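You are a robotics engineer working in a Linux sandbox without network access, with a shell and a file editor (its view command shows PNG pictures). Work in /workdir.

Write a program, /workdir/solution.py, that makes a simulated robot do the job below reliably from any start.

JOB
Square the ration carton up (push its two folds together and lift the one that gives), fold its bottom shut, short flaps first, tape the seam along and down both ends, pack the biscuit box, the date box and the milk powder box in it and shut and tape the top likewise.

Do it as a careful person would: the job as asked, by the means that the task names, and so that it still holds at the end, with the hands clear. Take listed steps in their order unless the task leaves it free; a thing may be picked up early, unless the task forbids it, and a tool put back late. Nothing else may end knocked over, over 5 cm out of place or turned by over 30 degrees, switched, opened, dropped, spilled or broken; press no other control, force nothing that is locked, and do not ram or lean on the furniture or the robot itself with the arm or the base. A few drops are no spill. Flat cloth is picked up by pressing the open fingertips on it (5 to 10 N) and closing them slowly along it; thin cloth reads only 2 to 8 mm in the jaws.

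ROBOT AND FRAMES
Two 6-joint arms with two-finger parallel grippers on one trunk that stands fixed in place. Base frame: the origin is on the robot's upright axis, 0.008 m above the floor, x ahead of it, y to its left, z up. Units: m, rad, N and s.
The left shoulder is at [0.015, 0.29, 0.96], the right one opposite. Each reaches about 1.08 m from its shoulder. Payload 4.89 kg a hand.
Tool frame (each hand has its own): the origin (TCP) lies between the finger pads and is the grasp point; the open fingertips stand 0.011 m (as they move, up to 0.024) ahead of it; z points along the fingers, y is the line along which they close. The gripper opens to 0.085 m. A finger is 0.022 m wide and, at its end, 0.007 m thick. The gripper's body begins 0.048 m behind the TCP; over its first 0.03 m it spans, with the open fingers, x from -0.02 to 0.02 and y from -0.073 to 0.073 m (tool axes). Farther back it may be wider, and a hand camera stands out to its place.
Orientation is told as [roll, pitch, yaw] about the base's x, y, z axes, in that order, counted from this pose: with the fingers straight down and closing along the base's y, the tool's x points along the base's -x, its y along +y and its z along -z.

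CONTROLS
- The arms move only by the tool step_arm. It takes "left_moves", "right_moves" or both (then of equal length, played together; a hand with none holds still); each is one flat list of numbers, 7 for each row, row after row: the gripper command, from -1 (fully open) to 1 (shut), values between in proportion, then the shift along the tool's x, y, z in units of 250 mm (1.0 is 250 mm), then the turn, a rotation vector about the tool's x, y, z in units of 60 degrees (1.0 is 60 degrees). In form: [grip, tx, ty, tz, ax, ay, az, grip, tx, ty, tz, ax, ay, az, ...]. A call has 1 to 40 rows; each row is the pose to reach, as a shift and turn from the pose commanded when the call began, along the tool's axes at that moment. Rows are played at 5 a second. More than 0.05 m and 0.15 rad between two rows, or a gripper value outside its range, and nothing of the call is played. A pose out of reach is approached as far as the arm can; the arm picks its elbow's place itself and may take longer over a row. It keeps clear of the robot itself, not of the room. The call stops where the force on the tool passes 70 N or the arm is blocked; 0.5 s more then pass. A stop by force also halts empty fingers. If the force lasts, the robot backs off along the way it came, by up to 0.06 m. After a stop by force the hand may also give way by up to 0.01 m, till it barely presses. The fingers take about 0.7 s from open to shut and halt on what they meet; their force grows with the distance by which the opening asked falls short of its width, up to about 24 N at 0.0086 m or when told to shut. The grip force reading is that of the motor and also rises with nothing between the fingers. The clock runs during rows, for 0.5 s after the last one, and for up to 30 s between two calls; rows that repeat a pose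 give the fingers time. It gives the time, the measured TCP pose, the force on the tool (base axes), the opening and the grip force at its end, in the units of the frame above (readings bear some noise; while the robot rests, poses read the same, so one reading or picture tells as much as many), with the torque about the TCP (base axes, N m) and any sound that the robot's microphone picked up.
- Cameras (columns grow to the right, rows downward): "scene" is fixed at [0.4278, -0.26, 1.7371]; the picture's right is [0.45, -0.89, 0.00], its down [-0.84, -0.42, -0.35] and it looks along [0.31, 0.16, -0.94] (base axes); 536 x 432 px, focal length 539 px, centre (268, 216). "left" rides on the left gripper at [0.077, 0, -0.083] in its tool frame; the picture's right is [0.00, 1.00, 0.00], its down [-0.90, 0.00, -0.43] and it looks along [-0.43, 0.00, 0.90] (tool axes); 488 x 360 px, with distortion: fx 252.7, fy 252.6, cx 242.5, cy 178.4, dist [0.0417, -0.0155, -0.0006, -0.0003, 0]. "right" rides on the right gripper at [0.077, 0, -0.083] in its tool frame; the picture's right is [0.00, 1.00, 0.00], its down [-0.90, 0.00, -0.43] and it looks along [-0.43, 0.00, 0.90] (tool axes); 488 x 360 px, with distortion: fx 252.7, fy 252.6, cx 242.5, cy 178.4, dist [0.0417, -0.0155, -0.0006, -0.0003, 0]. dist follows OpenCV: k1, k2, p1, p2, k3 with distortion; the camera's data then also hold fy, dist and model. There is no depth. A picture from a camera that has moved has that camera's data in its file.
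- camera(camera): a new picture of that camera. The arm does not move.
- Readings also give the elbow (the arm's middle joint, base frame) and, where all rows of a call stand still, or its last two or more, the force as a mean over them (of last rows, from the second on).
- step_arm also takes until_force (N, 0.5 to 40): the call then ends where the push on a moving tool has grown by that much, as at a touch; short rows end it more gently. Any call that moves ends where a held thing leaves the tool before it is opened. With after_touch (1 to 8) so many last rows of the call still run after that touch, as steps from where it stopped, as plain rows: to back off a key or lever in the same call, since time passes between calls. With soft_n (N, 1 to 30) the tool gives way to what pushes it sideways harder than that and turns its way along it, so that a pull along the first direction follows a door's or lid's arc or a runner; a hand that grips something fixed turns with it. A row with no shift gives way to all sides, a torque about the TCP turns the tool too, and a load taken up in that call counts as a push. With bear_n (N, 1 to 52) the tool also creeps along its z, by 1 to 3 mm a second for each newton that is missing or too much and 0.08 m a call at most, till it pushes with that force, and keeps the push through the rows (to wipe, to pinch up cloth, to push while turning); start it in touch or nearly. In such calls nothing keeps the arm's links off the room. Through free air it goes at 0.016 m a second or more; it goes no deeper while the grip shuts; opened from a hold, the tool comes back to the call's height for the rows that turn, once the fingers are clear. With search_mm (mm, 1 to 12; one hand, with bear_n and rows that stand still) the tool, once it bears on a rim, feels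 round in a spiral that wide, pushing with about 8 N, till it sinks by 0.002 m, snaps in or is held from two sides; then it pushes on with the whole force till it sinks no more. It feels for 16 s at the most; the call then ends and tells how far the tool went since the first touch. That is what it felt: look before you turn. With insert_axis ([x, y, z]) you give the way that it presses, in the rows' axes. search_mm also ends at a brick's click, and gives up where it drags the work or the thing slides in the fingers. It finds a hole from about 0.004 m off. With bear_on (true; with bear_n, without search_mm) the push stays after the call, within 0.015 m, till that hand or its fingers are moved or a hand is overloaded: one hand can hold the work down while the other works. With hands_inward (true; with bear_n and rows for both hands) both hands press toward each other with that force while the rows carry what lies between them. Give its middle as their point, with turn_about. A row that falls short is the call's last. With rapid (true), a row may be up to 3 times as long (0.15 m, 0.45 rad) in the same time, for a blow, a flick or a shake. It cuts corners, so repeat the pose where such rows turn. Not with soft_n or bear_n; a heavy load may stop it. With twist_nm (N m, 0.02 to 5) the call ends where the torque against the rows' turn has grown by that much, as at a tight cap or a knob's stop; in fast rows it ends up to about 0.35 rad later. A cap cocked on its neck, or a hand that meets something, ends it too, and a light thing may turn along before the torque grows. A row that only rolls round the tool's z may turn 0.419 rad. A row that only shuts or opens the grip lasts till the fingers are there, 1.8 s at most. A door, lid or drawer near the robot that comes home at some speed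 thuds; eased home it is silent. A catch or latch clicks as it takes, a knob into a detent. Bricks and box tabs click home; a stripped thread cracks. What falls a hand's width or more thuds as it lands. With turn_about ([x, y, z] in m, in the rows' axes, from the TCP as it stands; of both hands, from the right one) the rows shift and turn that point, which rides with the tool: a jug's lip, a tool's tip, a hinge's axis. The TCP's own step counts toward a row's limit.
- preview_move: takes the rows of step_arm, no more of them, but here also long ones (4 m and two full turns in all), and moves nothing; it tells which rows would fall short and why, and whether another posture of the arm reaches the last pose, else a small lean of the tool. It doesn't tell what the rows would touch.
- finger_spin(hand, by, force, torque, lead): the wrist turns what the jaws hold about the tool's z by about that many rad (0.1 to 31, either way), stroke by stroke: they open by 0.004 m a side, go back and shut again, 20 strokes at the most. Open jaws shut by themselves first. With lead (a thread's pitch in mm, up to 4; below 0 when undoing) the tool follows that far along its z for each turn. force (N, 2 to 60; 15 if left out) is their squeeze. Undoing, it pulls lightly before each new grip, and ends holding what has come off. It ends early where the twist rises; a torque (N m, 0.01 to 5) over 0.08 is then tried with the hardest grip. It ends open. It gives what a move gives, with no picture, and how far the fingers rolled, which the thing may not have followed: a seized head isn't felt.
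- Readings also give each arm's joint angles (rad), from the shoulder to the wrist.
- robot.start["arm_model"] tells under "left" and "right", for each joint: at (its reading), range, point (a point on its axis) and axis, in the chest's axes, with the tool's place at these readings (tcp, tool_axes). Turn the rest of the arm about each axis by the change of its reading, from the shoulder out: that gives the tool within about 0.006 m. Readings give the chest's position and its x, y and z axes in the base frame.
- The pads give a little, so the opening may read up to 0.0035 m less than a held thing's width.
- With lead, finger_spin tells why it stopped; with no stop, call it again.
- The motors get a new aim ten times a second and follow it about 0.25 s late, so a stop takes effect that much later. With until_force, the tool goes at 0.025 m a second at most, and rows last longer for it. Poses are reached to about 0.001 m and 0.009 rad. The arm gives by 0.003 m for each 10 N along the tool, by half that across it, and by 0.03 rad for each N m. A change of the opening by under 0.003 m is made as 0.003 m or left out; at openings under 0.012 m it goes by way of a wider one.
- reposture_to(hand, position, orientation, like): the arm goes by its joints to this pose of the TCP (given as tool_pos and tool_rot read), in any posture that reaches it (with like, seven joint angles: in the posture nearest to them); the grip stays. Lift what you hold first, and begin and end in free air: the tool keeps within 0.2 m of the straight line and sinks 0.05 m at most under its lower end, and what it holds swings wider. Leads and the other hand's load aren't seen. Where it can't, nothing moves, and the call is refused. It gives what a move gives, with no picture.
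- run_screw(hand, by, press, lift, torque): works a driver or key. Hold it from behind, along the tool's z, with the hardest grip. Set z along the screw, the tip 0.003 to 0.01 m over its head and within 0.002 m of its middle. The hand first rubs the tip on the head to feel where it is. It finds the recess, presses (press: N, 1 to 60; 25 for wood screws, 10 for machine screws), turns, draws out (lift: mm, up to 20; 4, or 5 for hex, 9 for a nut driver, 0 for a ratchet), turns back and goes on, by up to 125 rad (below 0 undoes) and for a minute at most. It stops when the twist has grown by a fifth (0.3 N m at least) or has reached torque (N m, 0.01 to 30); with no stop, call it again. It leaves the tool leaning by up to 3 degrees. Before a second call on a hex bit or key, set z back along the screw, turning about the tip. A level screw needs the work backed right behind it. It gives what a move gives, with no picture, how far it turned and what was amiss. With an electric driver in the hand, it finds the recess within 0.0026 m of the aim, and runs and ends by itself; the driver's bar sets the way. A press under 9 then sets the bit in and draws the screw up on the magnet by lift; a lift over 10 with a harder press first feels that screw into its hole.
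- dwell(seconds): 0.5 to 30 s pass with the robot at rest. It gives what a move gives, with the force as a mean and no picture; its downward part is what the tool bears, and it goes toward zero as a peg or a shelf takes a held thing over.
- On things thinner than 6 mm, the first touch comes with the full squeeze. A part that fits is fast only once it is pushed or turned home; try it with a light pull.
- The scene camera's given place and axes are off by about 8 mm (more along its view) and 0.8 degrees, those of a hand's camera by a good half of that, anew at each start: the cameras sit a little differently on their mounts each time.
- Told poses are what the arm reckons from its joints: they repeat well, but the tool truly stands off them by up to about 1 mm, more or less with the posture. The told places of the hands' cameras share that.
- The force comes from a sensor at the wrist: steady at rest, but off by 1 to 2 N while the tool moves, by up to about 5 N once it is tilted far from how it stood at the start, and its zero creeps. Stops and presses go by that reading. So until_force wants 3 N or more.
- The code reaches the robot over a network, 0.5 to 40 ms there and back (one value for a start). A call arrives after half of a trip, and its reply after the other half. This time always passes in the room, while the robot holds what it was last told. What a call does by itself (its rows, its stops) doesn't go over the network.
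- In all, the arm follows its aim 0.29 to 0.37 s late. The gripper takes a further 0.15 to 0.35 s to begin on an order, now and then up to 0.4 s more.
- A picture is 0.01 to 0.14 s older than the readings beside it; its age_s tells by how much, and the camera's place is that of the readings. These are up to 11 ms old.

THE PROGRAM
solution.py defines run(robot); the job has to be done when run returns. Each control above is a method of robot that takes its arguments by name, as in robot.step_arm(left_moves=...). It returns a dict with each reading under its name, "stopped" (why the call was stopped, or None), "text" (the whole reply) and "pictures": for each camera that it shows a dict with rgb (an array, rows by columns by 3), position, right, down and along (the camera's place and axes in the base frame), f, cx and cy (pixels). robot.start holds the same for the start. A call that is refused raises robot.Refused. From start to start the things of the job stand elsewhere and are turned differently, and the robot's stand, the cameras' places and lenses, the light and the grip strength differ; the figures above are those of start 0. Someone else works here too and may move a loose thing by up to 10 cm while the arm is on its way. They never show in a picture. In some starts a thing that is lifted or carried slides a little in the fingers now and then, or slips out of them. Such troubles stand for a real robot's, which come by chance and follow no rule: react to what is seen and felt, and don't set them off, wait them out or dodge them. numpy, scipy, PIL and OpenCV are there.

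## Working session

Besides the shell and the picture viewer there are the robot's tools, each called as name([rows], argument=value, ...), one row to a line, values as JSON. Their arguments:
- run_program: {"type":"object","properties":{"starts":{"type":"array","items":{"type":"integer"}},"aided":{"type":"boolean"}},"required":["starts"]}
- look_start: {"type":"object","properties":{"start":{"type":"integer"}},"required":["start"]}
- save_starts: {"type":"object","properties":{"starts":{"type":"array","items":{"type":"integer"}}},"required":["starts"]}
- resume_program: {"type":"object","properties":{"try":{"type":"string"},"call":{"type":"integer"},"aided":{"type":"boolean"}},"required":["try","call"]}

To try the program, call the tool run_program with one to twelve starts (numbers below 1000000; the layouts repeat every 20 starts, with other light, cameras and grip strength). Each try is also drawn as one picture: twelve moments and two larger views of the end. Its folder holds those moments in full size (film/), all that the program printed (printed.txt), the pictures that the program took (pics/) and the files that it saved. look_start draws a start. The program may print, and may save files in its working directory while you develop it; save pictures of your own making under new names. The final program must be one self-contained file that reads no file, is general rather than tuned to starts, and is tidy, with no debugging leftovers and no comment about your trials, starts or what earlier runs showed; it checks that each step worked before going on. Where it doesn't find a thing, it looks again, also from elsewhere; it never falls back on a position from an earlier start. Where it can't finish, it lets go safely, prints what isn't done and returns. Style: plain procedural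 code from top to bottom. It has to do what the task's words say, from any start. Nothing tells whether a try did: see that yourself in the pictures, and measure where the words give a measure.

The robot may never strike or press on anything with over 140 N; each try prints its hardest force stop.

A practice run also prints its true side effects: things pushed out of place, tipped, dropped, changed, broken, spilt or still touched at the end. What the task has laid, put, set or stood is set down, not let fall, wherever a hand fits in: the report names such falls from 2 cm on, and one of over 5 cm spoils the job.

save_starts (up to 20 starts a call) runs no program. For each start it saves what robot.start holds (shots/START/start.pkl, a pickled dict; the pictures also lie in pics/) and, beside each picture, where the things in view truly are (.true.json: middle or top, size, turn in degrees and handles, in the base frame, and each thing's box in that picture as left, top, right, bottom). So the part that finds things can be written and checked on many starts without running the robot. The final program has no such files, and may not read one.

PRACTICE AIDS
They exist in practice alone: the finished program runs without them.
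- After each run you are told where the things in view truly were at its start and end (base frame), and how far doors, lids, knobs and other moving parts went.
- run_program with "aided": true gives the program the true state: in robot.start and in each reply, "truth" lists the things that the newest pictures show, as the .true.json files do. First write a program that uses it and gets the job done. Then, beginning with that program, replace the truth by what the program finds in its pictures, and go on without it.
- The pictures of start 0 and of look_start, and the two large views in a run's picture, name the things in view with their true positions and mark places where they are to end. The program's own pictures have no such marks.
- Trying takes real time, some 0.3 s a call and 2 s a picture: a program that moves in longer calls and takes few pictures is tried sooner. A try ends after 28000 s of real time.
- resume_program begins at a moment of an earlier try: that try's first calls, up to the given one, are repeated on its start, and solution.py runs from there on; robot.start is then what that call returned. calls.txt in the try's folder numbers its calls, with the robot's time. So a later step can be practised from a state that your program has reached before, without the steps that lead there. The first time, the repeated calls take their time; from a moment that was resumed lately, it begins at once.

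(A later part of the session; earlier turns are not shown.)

run_program(starts=[60,62,63,66,67,70,71,72,74,76])

```text
start 60: the program ran to its end; ended at 1635 s after 714 calls; force stops 0; side effects: none; picture: runs/078_start60/film.png
truly, at the start (base frame, m): ration carton middle [0.697, -0.189, 0.739], turned -49.0 degrees; biscuit box middle [0.494, 0.052, 0.755], turned -106.0 degrees; ration carton inside top [0.663, -0.219, 0.826], turned -49.0 degrees; date box middle [0.733, 0.071, 0.753], turned -52.0 degrees; milk powder box middle [0.613, 0.162, 0.757], turned -49.0 degrees; ration carton front bottom flap middle [0.626, -0.251, 0.739], turned to 0.0 degrees (shut 90.0, open 0.0); ration carton left bottom flap middle [0.606, -0.222, 0.746], turned to 0.0 degrees (shut 90.0, open 0.0); ration carton back bottom flap middle [0.738, -0.379, 0.749], turned to 0.0 degrees (shut 90.0, open 0.0); ration carton left wall middle [0.673, -0.163, 0.746], turned to 2.0 degrees (shut 90.0, open 0.0); ration carton back wall middle [0.808, -0.317, 0.749], turned to 178.0 degrees (shut 90.0, open 0.0); ration carton left top flap middle [0.741, -0.104, 0.746], turned to 0.0 degrees (shut 90.0, open 0.0)
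truly, at the end (base frame, m): ration carton middle [0.498, -0.072, 0.79], turned 161.0 degrees; biscuit box middle [0.595, -0.019, 0.763], turned 79.0 degrees; ration carton inside top [0.527, 0.01, 0.745], turned 161.0 degrees; date box middle [0.445, 0.031, 0.761], turned -115.0 degrees; milk powder box middle [0.52, 0.003, 0.761], turned -108.0 degrees
truly, parts that move: ration carton front bottom flap turns from 90 (shut) to 0 (open) degrees: 0 at the start, 0 to 90.3 on the way, 90 at the end; ration carton left bottom flap turns from 90 (shut) to 0 (open) degrees: 0 at the start, -0.3 to 92.8 on the way, 89.7 at the end; ration carton back bottom flap turns from 90 (shut) to 0 (open) degrees: 0 at the start, 0 to 90.3 on the way, 90 at the end; ration carton left wall turns from 90 (shut) to 0 (open) degrees: 2 at the start, 2 to 133.1 on the way, 88.8 at the end; ration carton back wall turns from 90 (shut) to 0 (open) degrees: 178 at the start, 46.9 to 178 on the way, 91.2 at the end; ration carton left top flap turns from 90 (shut) to 0 (open) degrees: 0 at the start, 0 to 92.6 on the way, 90 at the end; ration carton front top flap turns from 90 (shut) to 0 (open) degrees: 0 at the start, -1.2 to 90.3 on the way, 90.1 at the end; ration carton back top flap turns from 90 (shut) to 0 (open) degrees: 0 at the start, 0 to 90.3 on the way, 90.2 at the end
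Trying again, since the tape gun has shifted in the fingers
The carton is packed and taped.

start 62: the program ran to its end; ended at 1494 s after 669 calls; force stops 0; side effects: none; picture: runs/078_start62/film.png
truly, at the start (base frame, m): ration carton middle [0.658, -0.136, 0.746], turned -69.0 degrees; biscuit box middle [0.456, 0.019, 0.762], turned 163.0 degrees; ration carton inside top [0.617, -0.153, 0.833], turned -69.0 degrees; date box middle [0.533, 0.101, 0.76], turned -44.0 degrees; milk powder box middle [0.654, 0.161, 0.764], turned 170.0 degrees; ration carton back bottom flap middle [0.632, -0.329, 0.756], turned to 0.0 degrees (shut 90.0, open 0.0); ration carton back wall middle [0.72, -0.295, 0.756], turned to 178.0 degrees (shut 90.0, open 0.0); ration carton front bottom flap middle [0.571, -0.171, 0.746], turned to 0.0 degrees (shut 90.0, open 0.0); ration carton back top flap middle [0.807, -0.261, 0.756], turned to 0.0 degrees (shut 90.0, open 0.0); ration carton left bottom flap middle [0.562, -0.136, 0.753], turned to 0.0 degrees (shut 90.0, open 0.0); ration carton left wall middle [0.645, -0.104, 0.753], turned to 2.0 degrees (shut 90.0, open 0.0); ration carton front top flap middle [0.745, -0.102, 0.746], turned to 0.0 degrees (shut 90.0, open 0.0); ration carton left top flap middle [0.729, -0.071, 0.753], turned to 0.0 degrees (shut 90.0, open 0.0); red tape gun middle [0.924, -0.401, 0.773], turned 30.0 degrees
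truly, at the end (base frame, m): ration carton middle [0.521, -0.047, 0.797], turned 163.0 degrees; biscuit box middle [0.619, 0.008, 0.769], turned 81.0 degrees; ration carton inside top [0.545, 0.037, 0.752], turned 163.0 degrees; date box middle [0.467, 0.053, 0.767], turned -114.0 degrees; milk powder box middle [0.54, 0.028, 0.768], turned 75.0 degrees
truly, parts that move: ration carton back bottom flap turns from 90 (shut) to 0 (open) degrees: 0 at the start, 0 to 90.3 on the way, 90 at the end; ration carton back wall turns from 90 (shut) to 0 (open) degrees: 178 at the start, 46.8 to 178 on the way, 89.6 at the end; ration carton front bottom flap turns from 90 (shut) to 0 (open) degrees: 0 at the start, 0 to 90.3 on the way, 90 at the end; ration carton back top flap turns from 90 (shut) to 0 (open) degrees: 0 at the start, 0 to 90.3 on the way, 90.2 at the end; ration carton left bottom flap turns from 90 (shut) to 0 (open) degrees: 0 at the start, 0 to 92.1 on the way, 89.7 at the end; ration carton left wall turns from 90 (shut) to 0 (open) degrees: 2 at the start, 2 to 133.2 on the way, 90.4 at the end; ration carton front top flap turns from 90 (shut) to 0 (open) degrees: 0 at the start, -0.9 to 90.3 on the way, 90.2 at the end; ration carton left top flap turns from 90 (shut) to 0 (open) degrees: 0 at the start, 0 to 91.7 on the way, 90 at the end
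The carton is packed and taped.

start 63: the program ran to its end; ended at 1449 s after 669 calls; force stops 0; side effects: none; picture: runs/078_start63/film.png
truly, at the start (base frame, m): ration carton middle [0.533, -0.178, 0.734], turned -82.0 degrees; biscuit box middle [0.33, 0.141, 0.75], turned 74.0 degrees; ration carton inside top [0.488, -0.184, 0.821], turned -82.0 degrees; date box middle [0.465, 0.098, 0.748], turned 60.0 degrees; milk powder box middle [0.633, 0.176, 0.752], turned -163.0 degrees; ration carton back top flap middle [0.65, -0.332, 0.744], turned to 0.0 degrees (shut 90.0, open 0.0); red tape gun middle [0.635, -0.539, 0.761], turned 13.0 degrees; ration carton back wall middle [0.558, -0.346, 0.744], turned to 178.0 degrees (shut 90.0, open 0.0); ration carton back bottom flap middle [0.465, -0.36, 0.744], turned to 0.0 degrees (shut 90.0, open 0.0); ration carton front top flap middle [0.625, -0.164, 0.734], turned to 0.0 degrees (shut 90.0, open 0.0); leaflet middle [0.853, -0.134, 0.865], turned -77.0 degrees; ration carton left top flap middle [0.616, -0.13, 0.741], turned to 0.0 degrees (shut 90.0, open 0.0); ration carton left wall middle [0.527, -0.143, 0.741], turned to 2.0 degrees (shut 90.0, open 0.0); ration carton front bottom flap middle [0.44, -0.192, 0.734], turned to 0.0 degrees (shut 90.0, open 0.0); ration carton left bottom flap middle [0.438, -0.156, 0.741], turned to 0.0 degrees (shut 90.0, open 0.0)
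truly, at the end (base frame, m): ration carton middle [0.503, -0.068, 0.785], turned 160.0 degrees; biscuit box middle [0.606, -0.018, 0.758], turned 79.0 degrees; ration carton inside top [0.533, 0.013, 0.74], turned 160.0 degrees; date box middle [0.456, 0.034, 0.756], turned -115.0 degrees; milk powder box middle [0.529, 0.006, 0.756], turned 71.0 degrees
truly, parts that move: ration carton back top flap turns from 90 (shut) to 0 (open) degrees: 0 at the start, 0 to 90.3 on the way, 90.2 at the end; ration carton back wall turns from 90 (shut) to 0 (open) degrees: 178 at the start, 47.8 to 178 on the way, 91.5 at the end; ration carton back bottom flap turns from 90 (shut) to 0 (open) degrees: 0 at the start, 0 to 90.3 on the way, 90 at the end; ration carton front top flap turns from 90 (shut) to 0 (open) degrees: 0 at the start, -1.1 to 90.3 on the way, 90.2 at the end; ration carton left top flap turns from 90 (shut) to 0 (open) degrees: 0 at the start, -0.3 to 92.6 on the way, 90 at the end; ration carton left wall turns from 90 (shut) to 0 (open) degrees: 2 at the start, 2 to 132.2 on the way, 88.5 at the end; ration carton front bottom flap turns from 90 (shut) to 0 (open) degrees: 0 at the start, 0 to 90.3 on the way, 90 at the end; ration carton left bottom flap turns from 90 (shut) to 0 (open) degrees: 0 at the start, 0 to 93 on the way, 89.7 at the end
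The carton is packed and taped.

start 66: the program ran to its end; ended at 1557 s after 658 calls; force stops 0; side effects: none; picture: runs/078_start66/film.png
truly, at the start (base frame, m): ration carton middle [0.706, -0.137, 0.736], turned -84.0 degrees; biscuit box middle [0.662, 0.176, 0.752], turned -88.0 degrees; ration carton inside top [0.662, -0.141, 0.822], turned -84.0 degrees; date box middle [0.751, 0.083, 0.75], turned -150.0 degrees; milk powder box middle [0.916, 0.132, 0.754], turned -61.0 degrees; ration carton back wall middle [0.724, -0.306, 0.745], turned to 178.0 degrees (shut 90.0, open 0.0); ration carton back bottom flap middle [0.63, -0.315, 0.745], turned to 0.0 degrees (shut 90.0, open 0.0); ration carton back top flap middle [0.817, -0.296, 0.745], turned to 0.0 degrees (shut 90.0, open 0.0); red tape gun middle [0.656, -0.504, 0.763], turned 9.0 degrees; ration carton front bottom flap middle [0.613, -0.146, 0.736], turned to 0.0 degrees (shut 90.0, open 0.0); ration carton left wall middle [0.703, -0.102, 0.743], turned to 2.0 degrees (shut 90.0, open 0.0); ration carton front top flap middle [0.8, -0.127, 0.736], turned to 0.0 degrees (shut 90.0, open 0.0); ration carton left bottom flap middle [0.613, -0.111, 0.743], turned to 0.0 degrees (shut 90.0, open 0.0); ration carton left top flap middle [0.792, -0.093, 0.743], turned to 0.0 degrees (shut 90.0, open 0.0); leaflet middle [1.066, -0.19, 0.867], turned -103.0 degrees
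truly, at the end (base frame, m): ration carton middle [0.651, -0.129, 0.786], turned 170.0 degrees; biscuit box middle [0.743, -0.065, 0.759], turned -91.0 degrees; ration carton inside top [0.665, -0.044, 0.742], turned 170.0 degrees; date box middle [0.589, -0.036, 0.757], turned 71.0 degrees; milk powder box middle [0.665, -0.056, 0.757], turned 80.0 degrees
truly, parts that move: ration carton back wall turns from 90 (shut) to 0 (open) degrees: 178 at the start, 46.6 to 178 on the way, 89.6 at the end; ration carton back bottom flap turns from 90 (shut) to 0 (open) degrees: 0 at the start, 0 to 90.3 on the way, 90 at the end; ration carton back top flap turns from 90 (shut) to 0 (open) degrees: 0 at the start, 0 to 90.3 on the way, 90.2 at the end; ration carton front bottom flap turns from 90 (shut) to 0 (open) degrees: 0 at the start, 0 to 90.3 on the way, 90 at the end; ration carton left wall turns from 90 (shut) to 0 (open) degrees: 2 at the start, 2 to 133.4 on the way, 90.4 at the end; ration carton front top flap turns from 90 (shut) to 0 (open) degrees: 0 at the start, -0.7 to 90.3 on the way, 90.1 at the end; ration carton left bottom flap turns from 90 (shut) to 0 (open) degrees: 0 at the start, -0.1 to 92.7 on the way, 89.7 at the end; ration carton left top flap turns from 90 (shut) to 0 (open) degrees: 0 at the start, 0 to 91.7 on the way, 90 at the end
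The carton is packed and taped.

start 67: the program ran to its end; ended at 177 s after 78 calls; force stops 0; side effects: none; picture: runs/078_start67/film.png
truly, at the start (base frame, m): ration carton middle [0.471, -0.069, 0.752], turned -83.0 degrees; biscuit box middle [0.526, 0.202, 0.768], turned -42.0 degrees; ration carton inside top [0.427, -0.074, 0.838], turned -83.0 degrees; date box middle [0.803, 0.128, 0.766], turned -159.0 degrees; milk powder box middle [0.684, 0.091, 0.77], turned -87.0 degrees; ration carton back wall middle [0.492, -0.237, 0.761], turned to 178.0 degrees (shut 90.0, open 0.0); ration carton back top flap middle [0.585, -0.226, 0.761], turned to 0.0 degrees (shut 90.0, open 0.0); ration carton back bottom flap middle [0.399, -0.249, 0.761], turned to 0.0 degrees (shut 90.0, open 0.0); ration carton front top flap middle [0.564, -0.057, 0.752], turned to 0.0 degrees (shut 90.0, open 0.0); ration carton left wall middle [0.466, -0.034, 0.759], turned to 2.0 degrees (shut 90.0, open 0.0); leaflet middle [0.814, -0.226, 0.883], turned -112.0 degrees; red tape gun middle [0.487, -0.475, 0.779], turned -8.0 degrees; ration carton front bottom flap middle [0.378, -0.081, 0.752], turned to 0.0 degrees (shut 90.0, open 0.0); ration carton left top flap middle [0.556, -0.023, 0.759], turned to 0.0 degrees (shut 90.0, open 0.0); ration carton left bottom flap middle [0.377, -0.045, 0.759], turned to 0.0 degrees (shut 90.0, open 0.0)
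truly, at the end (base frame, m): ration carton middle [0.471, -0.069, 0.752], turned -83.0 degrees; biscuit box middle [0.526, 0.202, 0.768], turned -42.0 degrees; ration carton inside top [0.427, -0.074, 0.838], turned -83.0 degrees; date box middle [0.803, 0.128, 0.766], turned -159.0 degrees; milk powder box middle [0.725, 0.013, 0.77], turned -87.0 degrees; red tape gun middle [0.487, -0.475, 0.779], turned -8.0 degrees
truly, parts that move: ration carton back wall turns from 90 (shut) to 0 (open) degrees: 178 at the start, 178 to 178 on the way, 178 at the end; ration carton back top flap turns from 90 (shut) to 0 (open) degrees: 0 at the start, 0 to 0 on the way, 0 at the end; ration carton back bottom flap turns from 90 (shut) to 0 (open) degrees: 0 at the start, 0 to 0 on the way, 0 at the end; ration carton front top flap turns from 90 (shut) to 0 (open) degrees: 0 at the start, 0 to 0 on the way, 0 at the end; ration carton left wall turns from 90 (shut) to 0 (open) degrees: 2 at the start, 2 to 2 on the way, 2 at the end; ration carton front bottom flap turns from 90 (shut) to 0 (open) degrees: 0 at the start, 0 to 0 on the way, 0 at the end; ration carton left top flap turns from 90 (shut) to 0 (open) degrees: 0 at the start, 0 to 0 on the way, 0 at the end; ration carton left bottom flap turns from 90 (shut) to 0 (open) degrees: 0 at the start, 0 to 0 on the way, 0 at the end
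Trying again, since the fingers did not come down on the table
Trying again, since the fingers did not come down on the table
Trying again, since the fingers did not come down on the table
Trying again, since the fingers did not come down on the table
Trying again, since the fingers did not come down on the table
Trying again, since the fingers did not come down on the table
Trying again, since the fingers did not come down on the table
Trying again, since the fingers did not come down on the table
Trying again, since the fingers did not come down on the table
Trying again, since the fingers did not come down on the table
Trying again, since the fingers did not come down on the table
Stopped, since the fingers did not come down on the table. Not done: squaring the carton up, shutting and taping the bottom, packing the biscuit box, packing the date box, packing the milk powder box, shutting and taping the top, putting the tape gun back.

start 70: the program ran to its end; ended at 1674 s after 760 calls; force stops 0; side effects: none; picture: runs/078_start70/film.png
truly, at the start (base frame, m): ration carton middle [0.547, -0.201, 0.751], turned -77.0 degrees; biscuit box middle [0.662, 0.039, 0.767], turned 70.0 degrees; ration carton inside top [0.504, -0.211, 0.838], turned -77.0 degrees; date box middle [0.682, 0.218, 0.765], turned 1.0 degrees; milk powder box middle [0.469, 0.075, 0.769], turned 15.0 degrees; ration carton back wall middle [0.585, -0.366, 0.761], turned to 178.0 degrees (shut 90.0, open 0.0); ration carton left wall middle [0.54, -0.167, 0.758], turned to 2.0 degrees (shut 90.0, open 0.0); ration carton back bottom flap middle [0.494, -0.387, 0.761], turned to 0.0 degrees (shut 90.0, open 0.0); ration carton front bottom flap middle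 [0.456, -0.222, 0.751], turned to 0.0 degrees (shut 90.0, open 0.0); ration carton back top flap middle [0.677, -0.346, 0.761], turned to 0.0 degrees (shut 90.0, open 0.0); ration carton left bottom flap middle [0.452, -0.187, 0.758], turned to 0.0 degrees (shut 90.0, open 0.0); ration carton front top flap middle [0.639, -0.18, 0.751], turned to 0.0 degrees (shut 90.0, open 0.0); ration carton left top flap middle [0.627, -0.147, 0.758], turned to 0.0 degrees (shut 90.0, open 0.0)
truly, at the end (base frame, m): ration carton middle [0.52, -0.051, 0.802], turned 161.0 degrees; biscuit box middle [0.618, -0.002, 0.774], turned -105.0 degrees; ration carton inside top [0.549, 0.031, 0.757], turned 161.0 degrees; date box middle [0.47, 0.053, 0.772], turned -121.0 degrees; milk powder box middle [0.543, 0.023, 0.773], turned -109.0 degrees
truly, parts that move: ration carton back wall turns from 90 (shut) to 0 (open) degrees: 178 at the start, 47 to 178 on the way, 90.1 at the end; ration carton left wall turns from 90 (shut) to 0 (open) degrees: 2 at the start, 2 to 133 on the way, 89.9 at the end; ration carton back bottom flap turns from 90 (shut) to 0 (open) degrees: 0 at the start, 0 to 90.3 on the way, 90 at the end; ration carton front bottom flap turns from 90 (shut) to 0 (open) degrees: 0 at the start, 0 to 90.3 on the way, 90 at the end; ration carton back top flap turns from 90 (shut) to 0 (open) degrees: 0 at the start, 0 to 90.3 on the way, 90.2 at the end; ration carton left bottom flap turns from 90 (shut) to 0 (open) degrees: 0 at the start, -0.2 to 92.4 on the way, 89.7 at the end; ration carton front top flap turns from 90 (shut) to 0 (open) degrees: 0 at the start, -1.6 to 90.3 on the way, 90.1 at the end; ration carton left top flap turns from 90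 (shut) to 0 (open) degrees: 0 at the start, -0.1 to 91.5 on the way, 90 at the end
Trying again, since the biscuit box slipped out of the fingers
Trying again, since the milk powder box slipped out of the fingers
Trying again, since the tape gun slipped out of the fingers
The carton is packed and taped.

start 71: the program ran to its end; ended at 1443 s after 643 calls; force stops 0; side effects: none; picture: runs/078_start71/film.png
truly, at the start (base frame, m): ration carton middle [0.752, -0.181, 0.746], turned -118.0 degrees; biscuit box middle [0.819, 0.042, 0.762], turned -12.0 degrees; ration carton inside top [0.713, -0.16, 0.832], turned -118.0 degrees; date box middle [0.824, 0.218, 0.76], turned 150.0 degrees; milk powder box middle [0.936, -0.039, 0.764], turned 27.0 degrees; ration carton back bottom flap middle [0.589, -0.286, 0.755], turned to 0.0 degrees (shut 90.0, open 0.0); ration carton back wall middle [0.671, -0.331, 0.755], turned to 178.0 degrees (shut 90.0, open 0.0); ration carton front bottom flap middle [0.67, -0.136, 0.746], turned to 0.0 degrees (shut 90.0, open 0.0); ration carton left bottom flap middle [0.69, -0.107, 0.753], turned to 0.0 degrees (shut 90.0, open 0.0); ration carton left wall middle [0.769, -0.15, 0.753], turned to 2.0 degrees (shut 90.0, open 0.0); ration carton back top flap middle [0.754, -0.375, 0.755], turned to 0.0 degrees (shut 90.0, open 0.0); red tape gun middle [0.532, -0.514, 0.773], turned -35.0 degrees
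truly, at the end (base frame, m): ration carton middle [0.659, -0.204, 0.796], turned 168.0 degrees; biscuit box middle [0.751, -0.144, 0.769], turned -98.0 degrees; ration carton inside top [0.677, -0.12, 0.752], turned 168.0 degrees; date box middle [0.596, -0.11, 0.767], turned 73.0 degrees; milk powder box middle [0.675, -0.124, 0.767], turned -101.0 degrees
truly, parts that move: ration carton back bottom flap turns from 90 (shut) to 0 (open) degrees: 0 at the start, 0 to 90.3 on the way, 90 at the end; ration carton back wall turns from 90 (shut) to 0 (open) degrees: 178 at the start, 49 to 178 on the way, 92.2 at the end; ration carton front bottom flap turns from 90 (shut) to 0 (open) degrees: 0 at the start, 0 to 90.3 on the way, 90 at the end; ration carton left bottom flap turns from 90 (shut) to 0 (open) degrees: 0 at the start, -0.1 to 92.1 on the way, 89.7 at the end; ration carton left wall turns from 90 (shut) to 0 (open) degrees: 2 at the start, 2 to 131 on the way, 87.8 at the end; ration carton back top flap turns from 90 (shut) to 0 (open) degrees: 0 at the start, 0 to 90.3 on the way, 90.2 at the end; ration carton right wall turns from 90 (shut) to 0 (open) degrees: 2 at the start, 2 to 131 on the way, 87.8 at the end; ration carton right bottom flap turns from 90 (shut) to 0 (open) degrees: -0 at the start, -0.4 to 92.1 on the way, 89.7 at the end
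Trying again, since the milk powder box seems to have been moved
The carton is packed and taped.

start 72: the program ran to its end; ended at 1450 s after 663 calls; force stops 0; side effects: none; picture: runs/078_start72/film.png
truly, at the start (base frame, m): ration carton middle [0.534, -0.144, 0.732], turned -76.0 degrees; biscuit box middle [0.344, 0.083, 0.748], turned -77.0 degrees; ration carton inside top [0.491, -0.154, 0.819], turned -76.0 degrees; date box middle [0.46, 0.134, 0.746], turned 62.0 degrees; milk powder box middle [0.627, 0.077, 0.75], turned -85.0 degrees; ration carton back wall middle [0.574, -0.309, 0.742], turned to 178.0 degrees (shut 90.0, open 0.0); ration carton back bottom flap middle [0.483, -0.331, 0.742], turned to 0.0 degrees (shut 90.0, open 0.0); ration carton front bottom flap middle [0.443, -0.166, 0.732], turned to 0.0 degrees (shut 90.0, open 0.0); ration carton left wall middle [0.526, -0.11, 0.739], turned to 2.0 degrees (shut 90.0, open 0.0); ration carton left bottom flap middle [0.438, -0.131, 0.739], turned to 0.0 degrees (shut 90.0, open 0.0); ration carton left top flap middle [0.613, -0.089, 0.739], turned to 0.0 degrees (shut 90.0, open 0.0); ration carton back top flap middle [0.665, -0.287, 0.742], turned to 0.0 degrees (shut 90.0, open 0.0); ration carton front top flap middle [0.625, -0.122, 0.732], turned to 0.0 degrees (shut 90.0, open 0.0); leaflet middle [0.847, -0.153, 0.863], turned -73.0 degrees
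truly, at the end (base frame, m): ration carton middle [0.484, -0.04, 0.783], turned 151.0 degrees; biscuit box middle [0.594, -0.009, 0.755], turned -109.0 degrees; ration carton inside top [0.527, 0.036, 0.738], turned 151.0 degrees; date box middle [0.455, 0.066, 0.753], turned 54.0 degrees; milk powder box middle [0.523, 0.027, 0.754], turned -119.0 degrees
truly, parts that move: ration carton back wall turns from 90 (shut) to 0 (open) degrees: 178 at the start, 47.8 to 178 on the way, 90.1 at the end; ration carton back bottom flap turns from 90 (shut) to 0 (open) degrees: 0 at the start, 0 to 90.3 on the way, 90 at the end; ration carton front bottom flap turns from 90 (shut) to 0 (open) degrees: 0 at the start, 0 to 90.3 on the way, 90 at the end; ration carton left wall turns from 90 (shut) to 0 (open) degrees: 2 at the start, 2 to 132.2 on the way, 89.9 at the end; ration carton left bottom flap turns from 90 (shut) to 0 (open) degrees: 0 at the start, 0 to 92.6 on the way, 89.7 at the end; ration carton left top flap turns from 90 (shut) to 0 (open) degrees: 0 at the start, 0 to 92.9 on the way, 90 at the end; ration carton back top flap turns from 90 (shut) to 0 (open) degrees: 0 at the start, 0 to 90.3 on the way, 90.3 at the end; ration carton front top flap turns from 90 (shut) to 0 (open) degrees: 0 at the start, -2.4 to 90.3 on the way, 90.2 at the end
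The carton is packed and taped.

start 74: the program ran to its end; ended at 1478 s after 648 calls; force stops 0; side effects: none; picture: runs/078_start74/film.png
truly, at the start (base frame, m): ration carton middle [0.514, -0.212, 0.743], turned -95.0 degrees; biscuit box middle [0.333, -0.128, 0.759], turned -91.0 degrees; ration carton inside top [0.469, -0.208, 0.83], turned -95.0 degrees; date box middle [0.556, 0.065, 0.757], turned 98.0 degrees; milk powder box middle [0.646, 0.112, 0.761], turned -75.0 degrees; ration carton back top flap middle [0.592, -0.39, 0.753], turned to 0.0 degrees (shut 90.0, open 0.0); ration carton back wall middle [0.498, -0.381, 0.753], turned to 178.0 degrees (shut 90.0, open 0.0); red tape gun middle [0.519, -0.589, 0.77], turned 7.0 degrees; leaflet middle [0.838, -0.321, 0.874], turned -98.0 degrees; ration carton back bottom flap middle [0.405, -0.373, 0.753], turned to 0.0 degrees (shut 90.0, open 0.0); ration carton front top flap middle [0.607, -0.221, 0.743], turned to 0.0 degrees (shut 90.0, open 0.0); ration carton left top flap middle [0.606, -0.185, 0.75], turned to 0.0 degrees (shut 90.0, open 0.0); ration carton left wall middle [0.517, -0.177, 0.75], turned to 2.0 degrees (shut 90.0, open 0.0); ration carton front bottom flap middle [0.42, -0.204, 0.743], turned to 0.0 degrees (shut 90.0, open 0.0); ration carton left bottom flap middle [0.427, -0.169, 0.75], turned to 0.0 degrees (shut 90.0, open 0.0)
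truly, at the end (base frame, m): ration carton middle [0.5, -0.069, 0.794], turned 160.0 degrees; biscuit box middle [0.6, -0.019, 0.766], turned -102.0 degrees; ration carton inside top [0.531, 0.013, 0.749], turned 160.0 degrees; date box middle [0.452, 0.034, 0.764], turned 62.0 degrees; milk powder box middle [0.524, 0.004, 0.765], turned -110.0 degrees; red tape gun middle [0.519, -0.589, 0.77], turned 7.0 degrees
truly, parts that move: ration carton back top flap turns from 90 (shut) to 0 (open) degrees: 0 at the start, 0 to 90.3 on the way, 90.2 at the end; ration carton back wall turns from 90 (shut) to 0 (open) degrees: 178 at the start, 47.3 to 178 on the way, 90.9 at the end; ration carton back bottom flap turns from 90 (shut) to 0 (open) degrees: 0 at the start, 0 to 90.3 on the way, 90 at the end; ration carton front top flap turns from 90 (shut) to 0 (open) degrees: 0 at the start, -1.4 to 90.3 on the way, 90.2 at the end; ration carton left top flap turns from 90 (shut) to 0 (open) degrees: 0 at the start, 0 to 91.6 on the way, 89.9 at the end; ration carton left wall turns from 90 (shut) to 0 (open) degrees: 2 at the start, 2 to 132.7 on the way, 89.1 at the end; ration carton front bottom flap turns from 90 (shut) to 0 (open) degrees: 0 at the start, 0 to 90.3 on the way, 90 at the end; ration carton left bottom flap turns from 90 (shut) to 0 (open) degrees: 0 at the start, -0.1 to 92.6 on the way, 89.7 at the end
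Trying again, since the fingers met something on their way
The carton is packed and taped.

start 76: the program ran to its end; ended at 1405 s after 653 calls; force stops 0; side effects: none; picture: runs/078_start76/film.png
truly, at the start (base frame, m): biscuit box middle [0.298, 0.154, 0.767], turned -78.0 degrees; ration carton inside top [0.375, -0.171, 0.837], turned -85.0 degrees; date box middle [0.413, 0.021, 0.765], turned 152.0 degrees; milk powder box middle [0.532, 0.141, 0.769], turned -12.0 degrees; ration carton back top flap middle [0.529, -0.327, 0.76], turned to 0.0 degrees (shut 90.0, open 0.0); ration carton back wall middle [0.435, -0.336, 0.76], turned to 178.0 degrees (shut 90.0, open 0.0); ration carton back bottom flap middle [0.342, -0.345, 0.76], turned to 0.0 degrees (shut 90.0, open 0.0); ration carton front top flap middle [0.512, -0.158, 0.751], turned to 0.0 degrees (shut 90.0, open 0.0); red tape gun middle [0.49, -0.603, 0.778], turned 15.0 degrees; ration carton left top flap middle [0.505, -0.124, 0.758], turned to 0.0 degrees (shut 90.0, open 0.0); ration carton left wall middle [0.416, -0.132, 0.758], turned to 2.0 degrees (shut 90.0, open 0.0); leaflet middle [0.819, -0.214, 0.882], turned -85.0 degrees; ration carton front bottom flap middle [0.326, -0.176, 0.751], turned to 0.0 degrees (shut 90.0, open 0.0); ration carton left bottom flap middle [0.326, -0.141, 0.758], turned to 0.0 degrees (shut 90.0, open 0.0)
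truly, at the end (base frame, m): ration carton middle [0.463, -0.072, 0.801], turned 150.0 degrees; biscuit box middle [0.569, -0.044, 0.774], turned -115.0 degrees; ration carton inside top [0.507, 0.003, 0.757], turned 150.0 degrees; date box middle [0.431, 0.036, 0.772], turned 55.0 degrees; milk powder box middle [0.5, -0.005, 0.772], turned -119.0 degrees; red tape gun middle [0.49, -0.604, 0.778], turned 15.0 degrees
truly, parts that move: ration carton back top flap turns from 90 (shut) to 0 (open) degrees: 0 at the start, 0 to 90.3 on the way, 90.2 at the end; ration carton back wall turns from 90 (shut) to 0 (open) degrees: 178 at the start, 48.4 to 178 on the way, 90 at the end; ration carton back bottom flap turns from 90 (shut) to 0 (open) degrees: 0 at the start, 0 to 90.3 on the way, 90 at the end; ration carton front top flap turns from 90 (shut) to 0 (open) degrees: 0 at the start, -1.9 to 90.3 on the way, 90.2 at the end; ration carton left top flap turns from 90 (shut) to 0 (open) degrees: 0 at the start, 0 to 91.8 on the way, 90 at the end; ration carton left wall turns from 90 (shut) to 0 (open) degrees: 2 at the start, 2 to 131.6 on the way, 90 at the end; ration carton front bottom flap turns from 90 (shut) to 0 (open) degrees: 0 at the start, 0 to 90.3 on the way, 90 at the end; ration carton left bottom flap turns from 90 (shut) to 0 (open) degrees: 0 at the start, -0.1 to 93.3 on the way, 89.7 at the end
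The carton is packed and taped.
```

```bash
cd /workdir && ls && cat lg.sh && cat mk.sh && wc -l p1.py p2.py p3.py && ls -d runs/* 2>/dev/null | tail -12; ls | head -50
```

```text
__pycache__
chk.py
dev.py
dl.sh
e.py
e1.py
e10.py
e11.py
e12.py
e13.py
e14.py
e2.py
e3.py
e4.py
e5.py
e6.py
e7.py
e8.py
e9.py
ed.py
fake.py
fk.sh
keep.py
last.sh
lg.sh
lib0.py
log.txt
mc.py
mk.sh
mont.py
off.py
ortho.py
p1.bak
p1.bak2
p1.py
p2.bak
p2.bak2
p2.py
p3.bak
p3.bak2
p3.py
peek.py
pics
probe.py
runs
shots
sl.sh
solution.py
st.py
st2.py
start0
t.py
t1.py
t10.py
t11.py
t12.py
t13.py
t14.py
t15.py
t16.py
t17.py
t18.py
t19.py
t2.py
t20.py
t21.py
t22.py
t23.py
t24.py
t25.py
t26.py
t27.py
t28.py
t29.py
t3.py
t30.py
t31.py
t4.py
t5.py
t6.py
t7.py
t8.py
t9.py
v
vc.py
vp.py
x_b.py
x_box.py
x_dg.py
x_drop.py
x_fine.py
x_gun.py
x_snap.py
x_sq.py
#!/bin/bash
# lg.sh N : brief logs of the last N runs
cd /workdir; for d in $(ls -d runs/* | sort | tail -$1); do echo "## $d  $(grep '=== step' $d/log.txt | tail -1)"; grep -E "PRINT|REACH|STOP|table|thud${2:+|$2}" $d/log.txt | grep -v 'left the tool' | cut -c1-260 | head -${3:-8}; done
#!/bin/bash
# mk.sh LAST VERBOSE [run.start step [camcall]]   ; EXTRA=file appends a dev file
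cd /workdir; cat p1.py p2.py p3.py dev.py $EXTRA > solution.py
R=None
if [ -n "$3" ]; then d=$(printf "runs/%03d_start%s" ${3%.*} ${3#*.}); f=$d/state$(printf %02d $4).pkl
if [ -n "$5" ]; then f=/tmp/st.pkl; python3 -c "import pickle;c=pickle.load(open('$d/cam%04d.pkl'%$5,'rb'));pickle.dump(($4,$5,c[3],c[5]),open('$f','wb'))"; fi
R="'$(base64 -w0 $f)'"; python3 -c "import pickle;print('$d resume at call',pickle.load(open('$f','rb'))[1])"; fi
echo "LAST, VERBOSE, KEEP, RESUME = $1, $2, True, $R" >> solution.py
python3 -m py_compile solution.py
  667 p1.py
  236 p2.py
  755 p3.py
 1658 total
runs/076_start65
runs/077_start65
runs/078_start60
runs/078_start62
runs/078_start63
runs/078_start66
runs/078_start67
runs/078_start70
runs/078_start71
runs/078_start72
runs/078_start74
runs/078_start76
__pycache__
chk.py
dev.py
dl.sh
e.py
e1.py
e10.py
e11.py
e12.py
e13.py
e14.py
e2.py
e3.py
e4.py
e5.py
e6.py
e7.py
e8.py
e9.py
ed.py
fake.py
fk.sh
keep.py
last.sh
lg.sh
lib0.py
log.txt
mc.py
mk.sh
mont.py
off.py
ortho.py
p1.bak
p1.bak2
p1.py
p2.bak
p2.bak2
p2.py
p3.bak
p3.bak2
p3.py
peek.py
pics
probe.py
runs
shots
sl.sh
solution.py
st.py
st2.py
```

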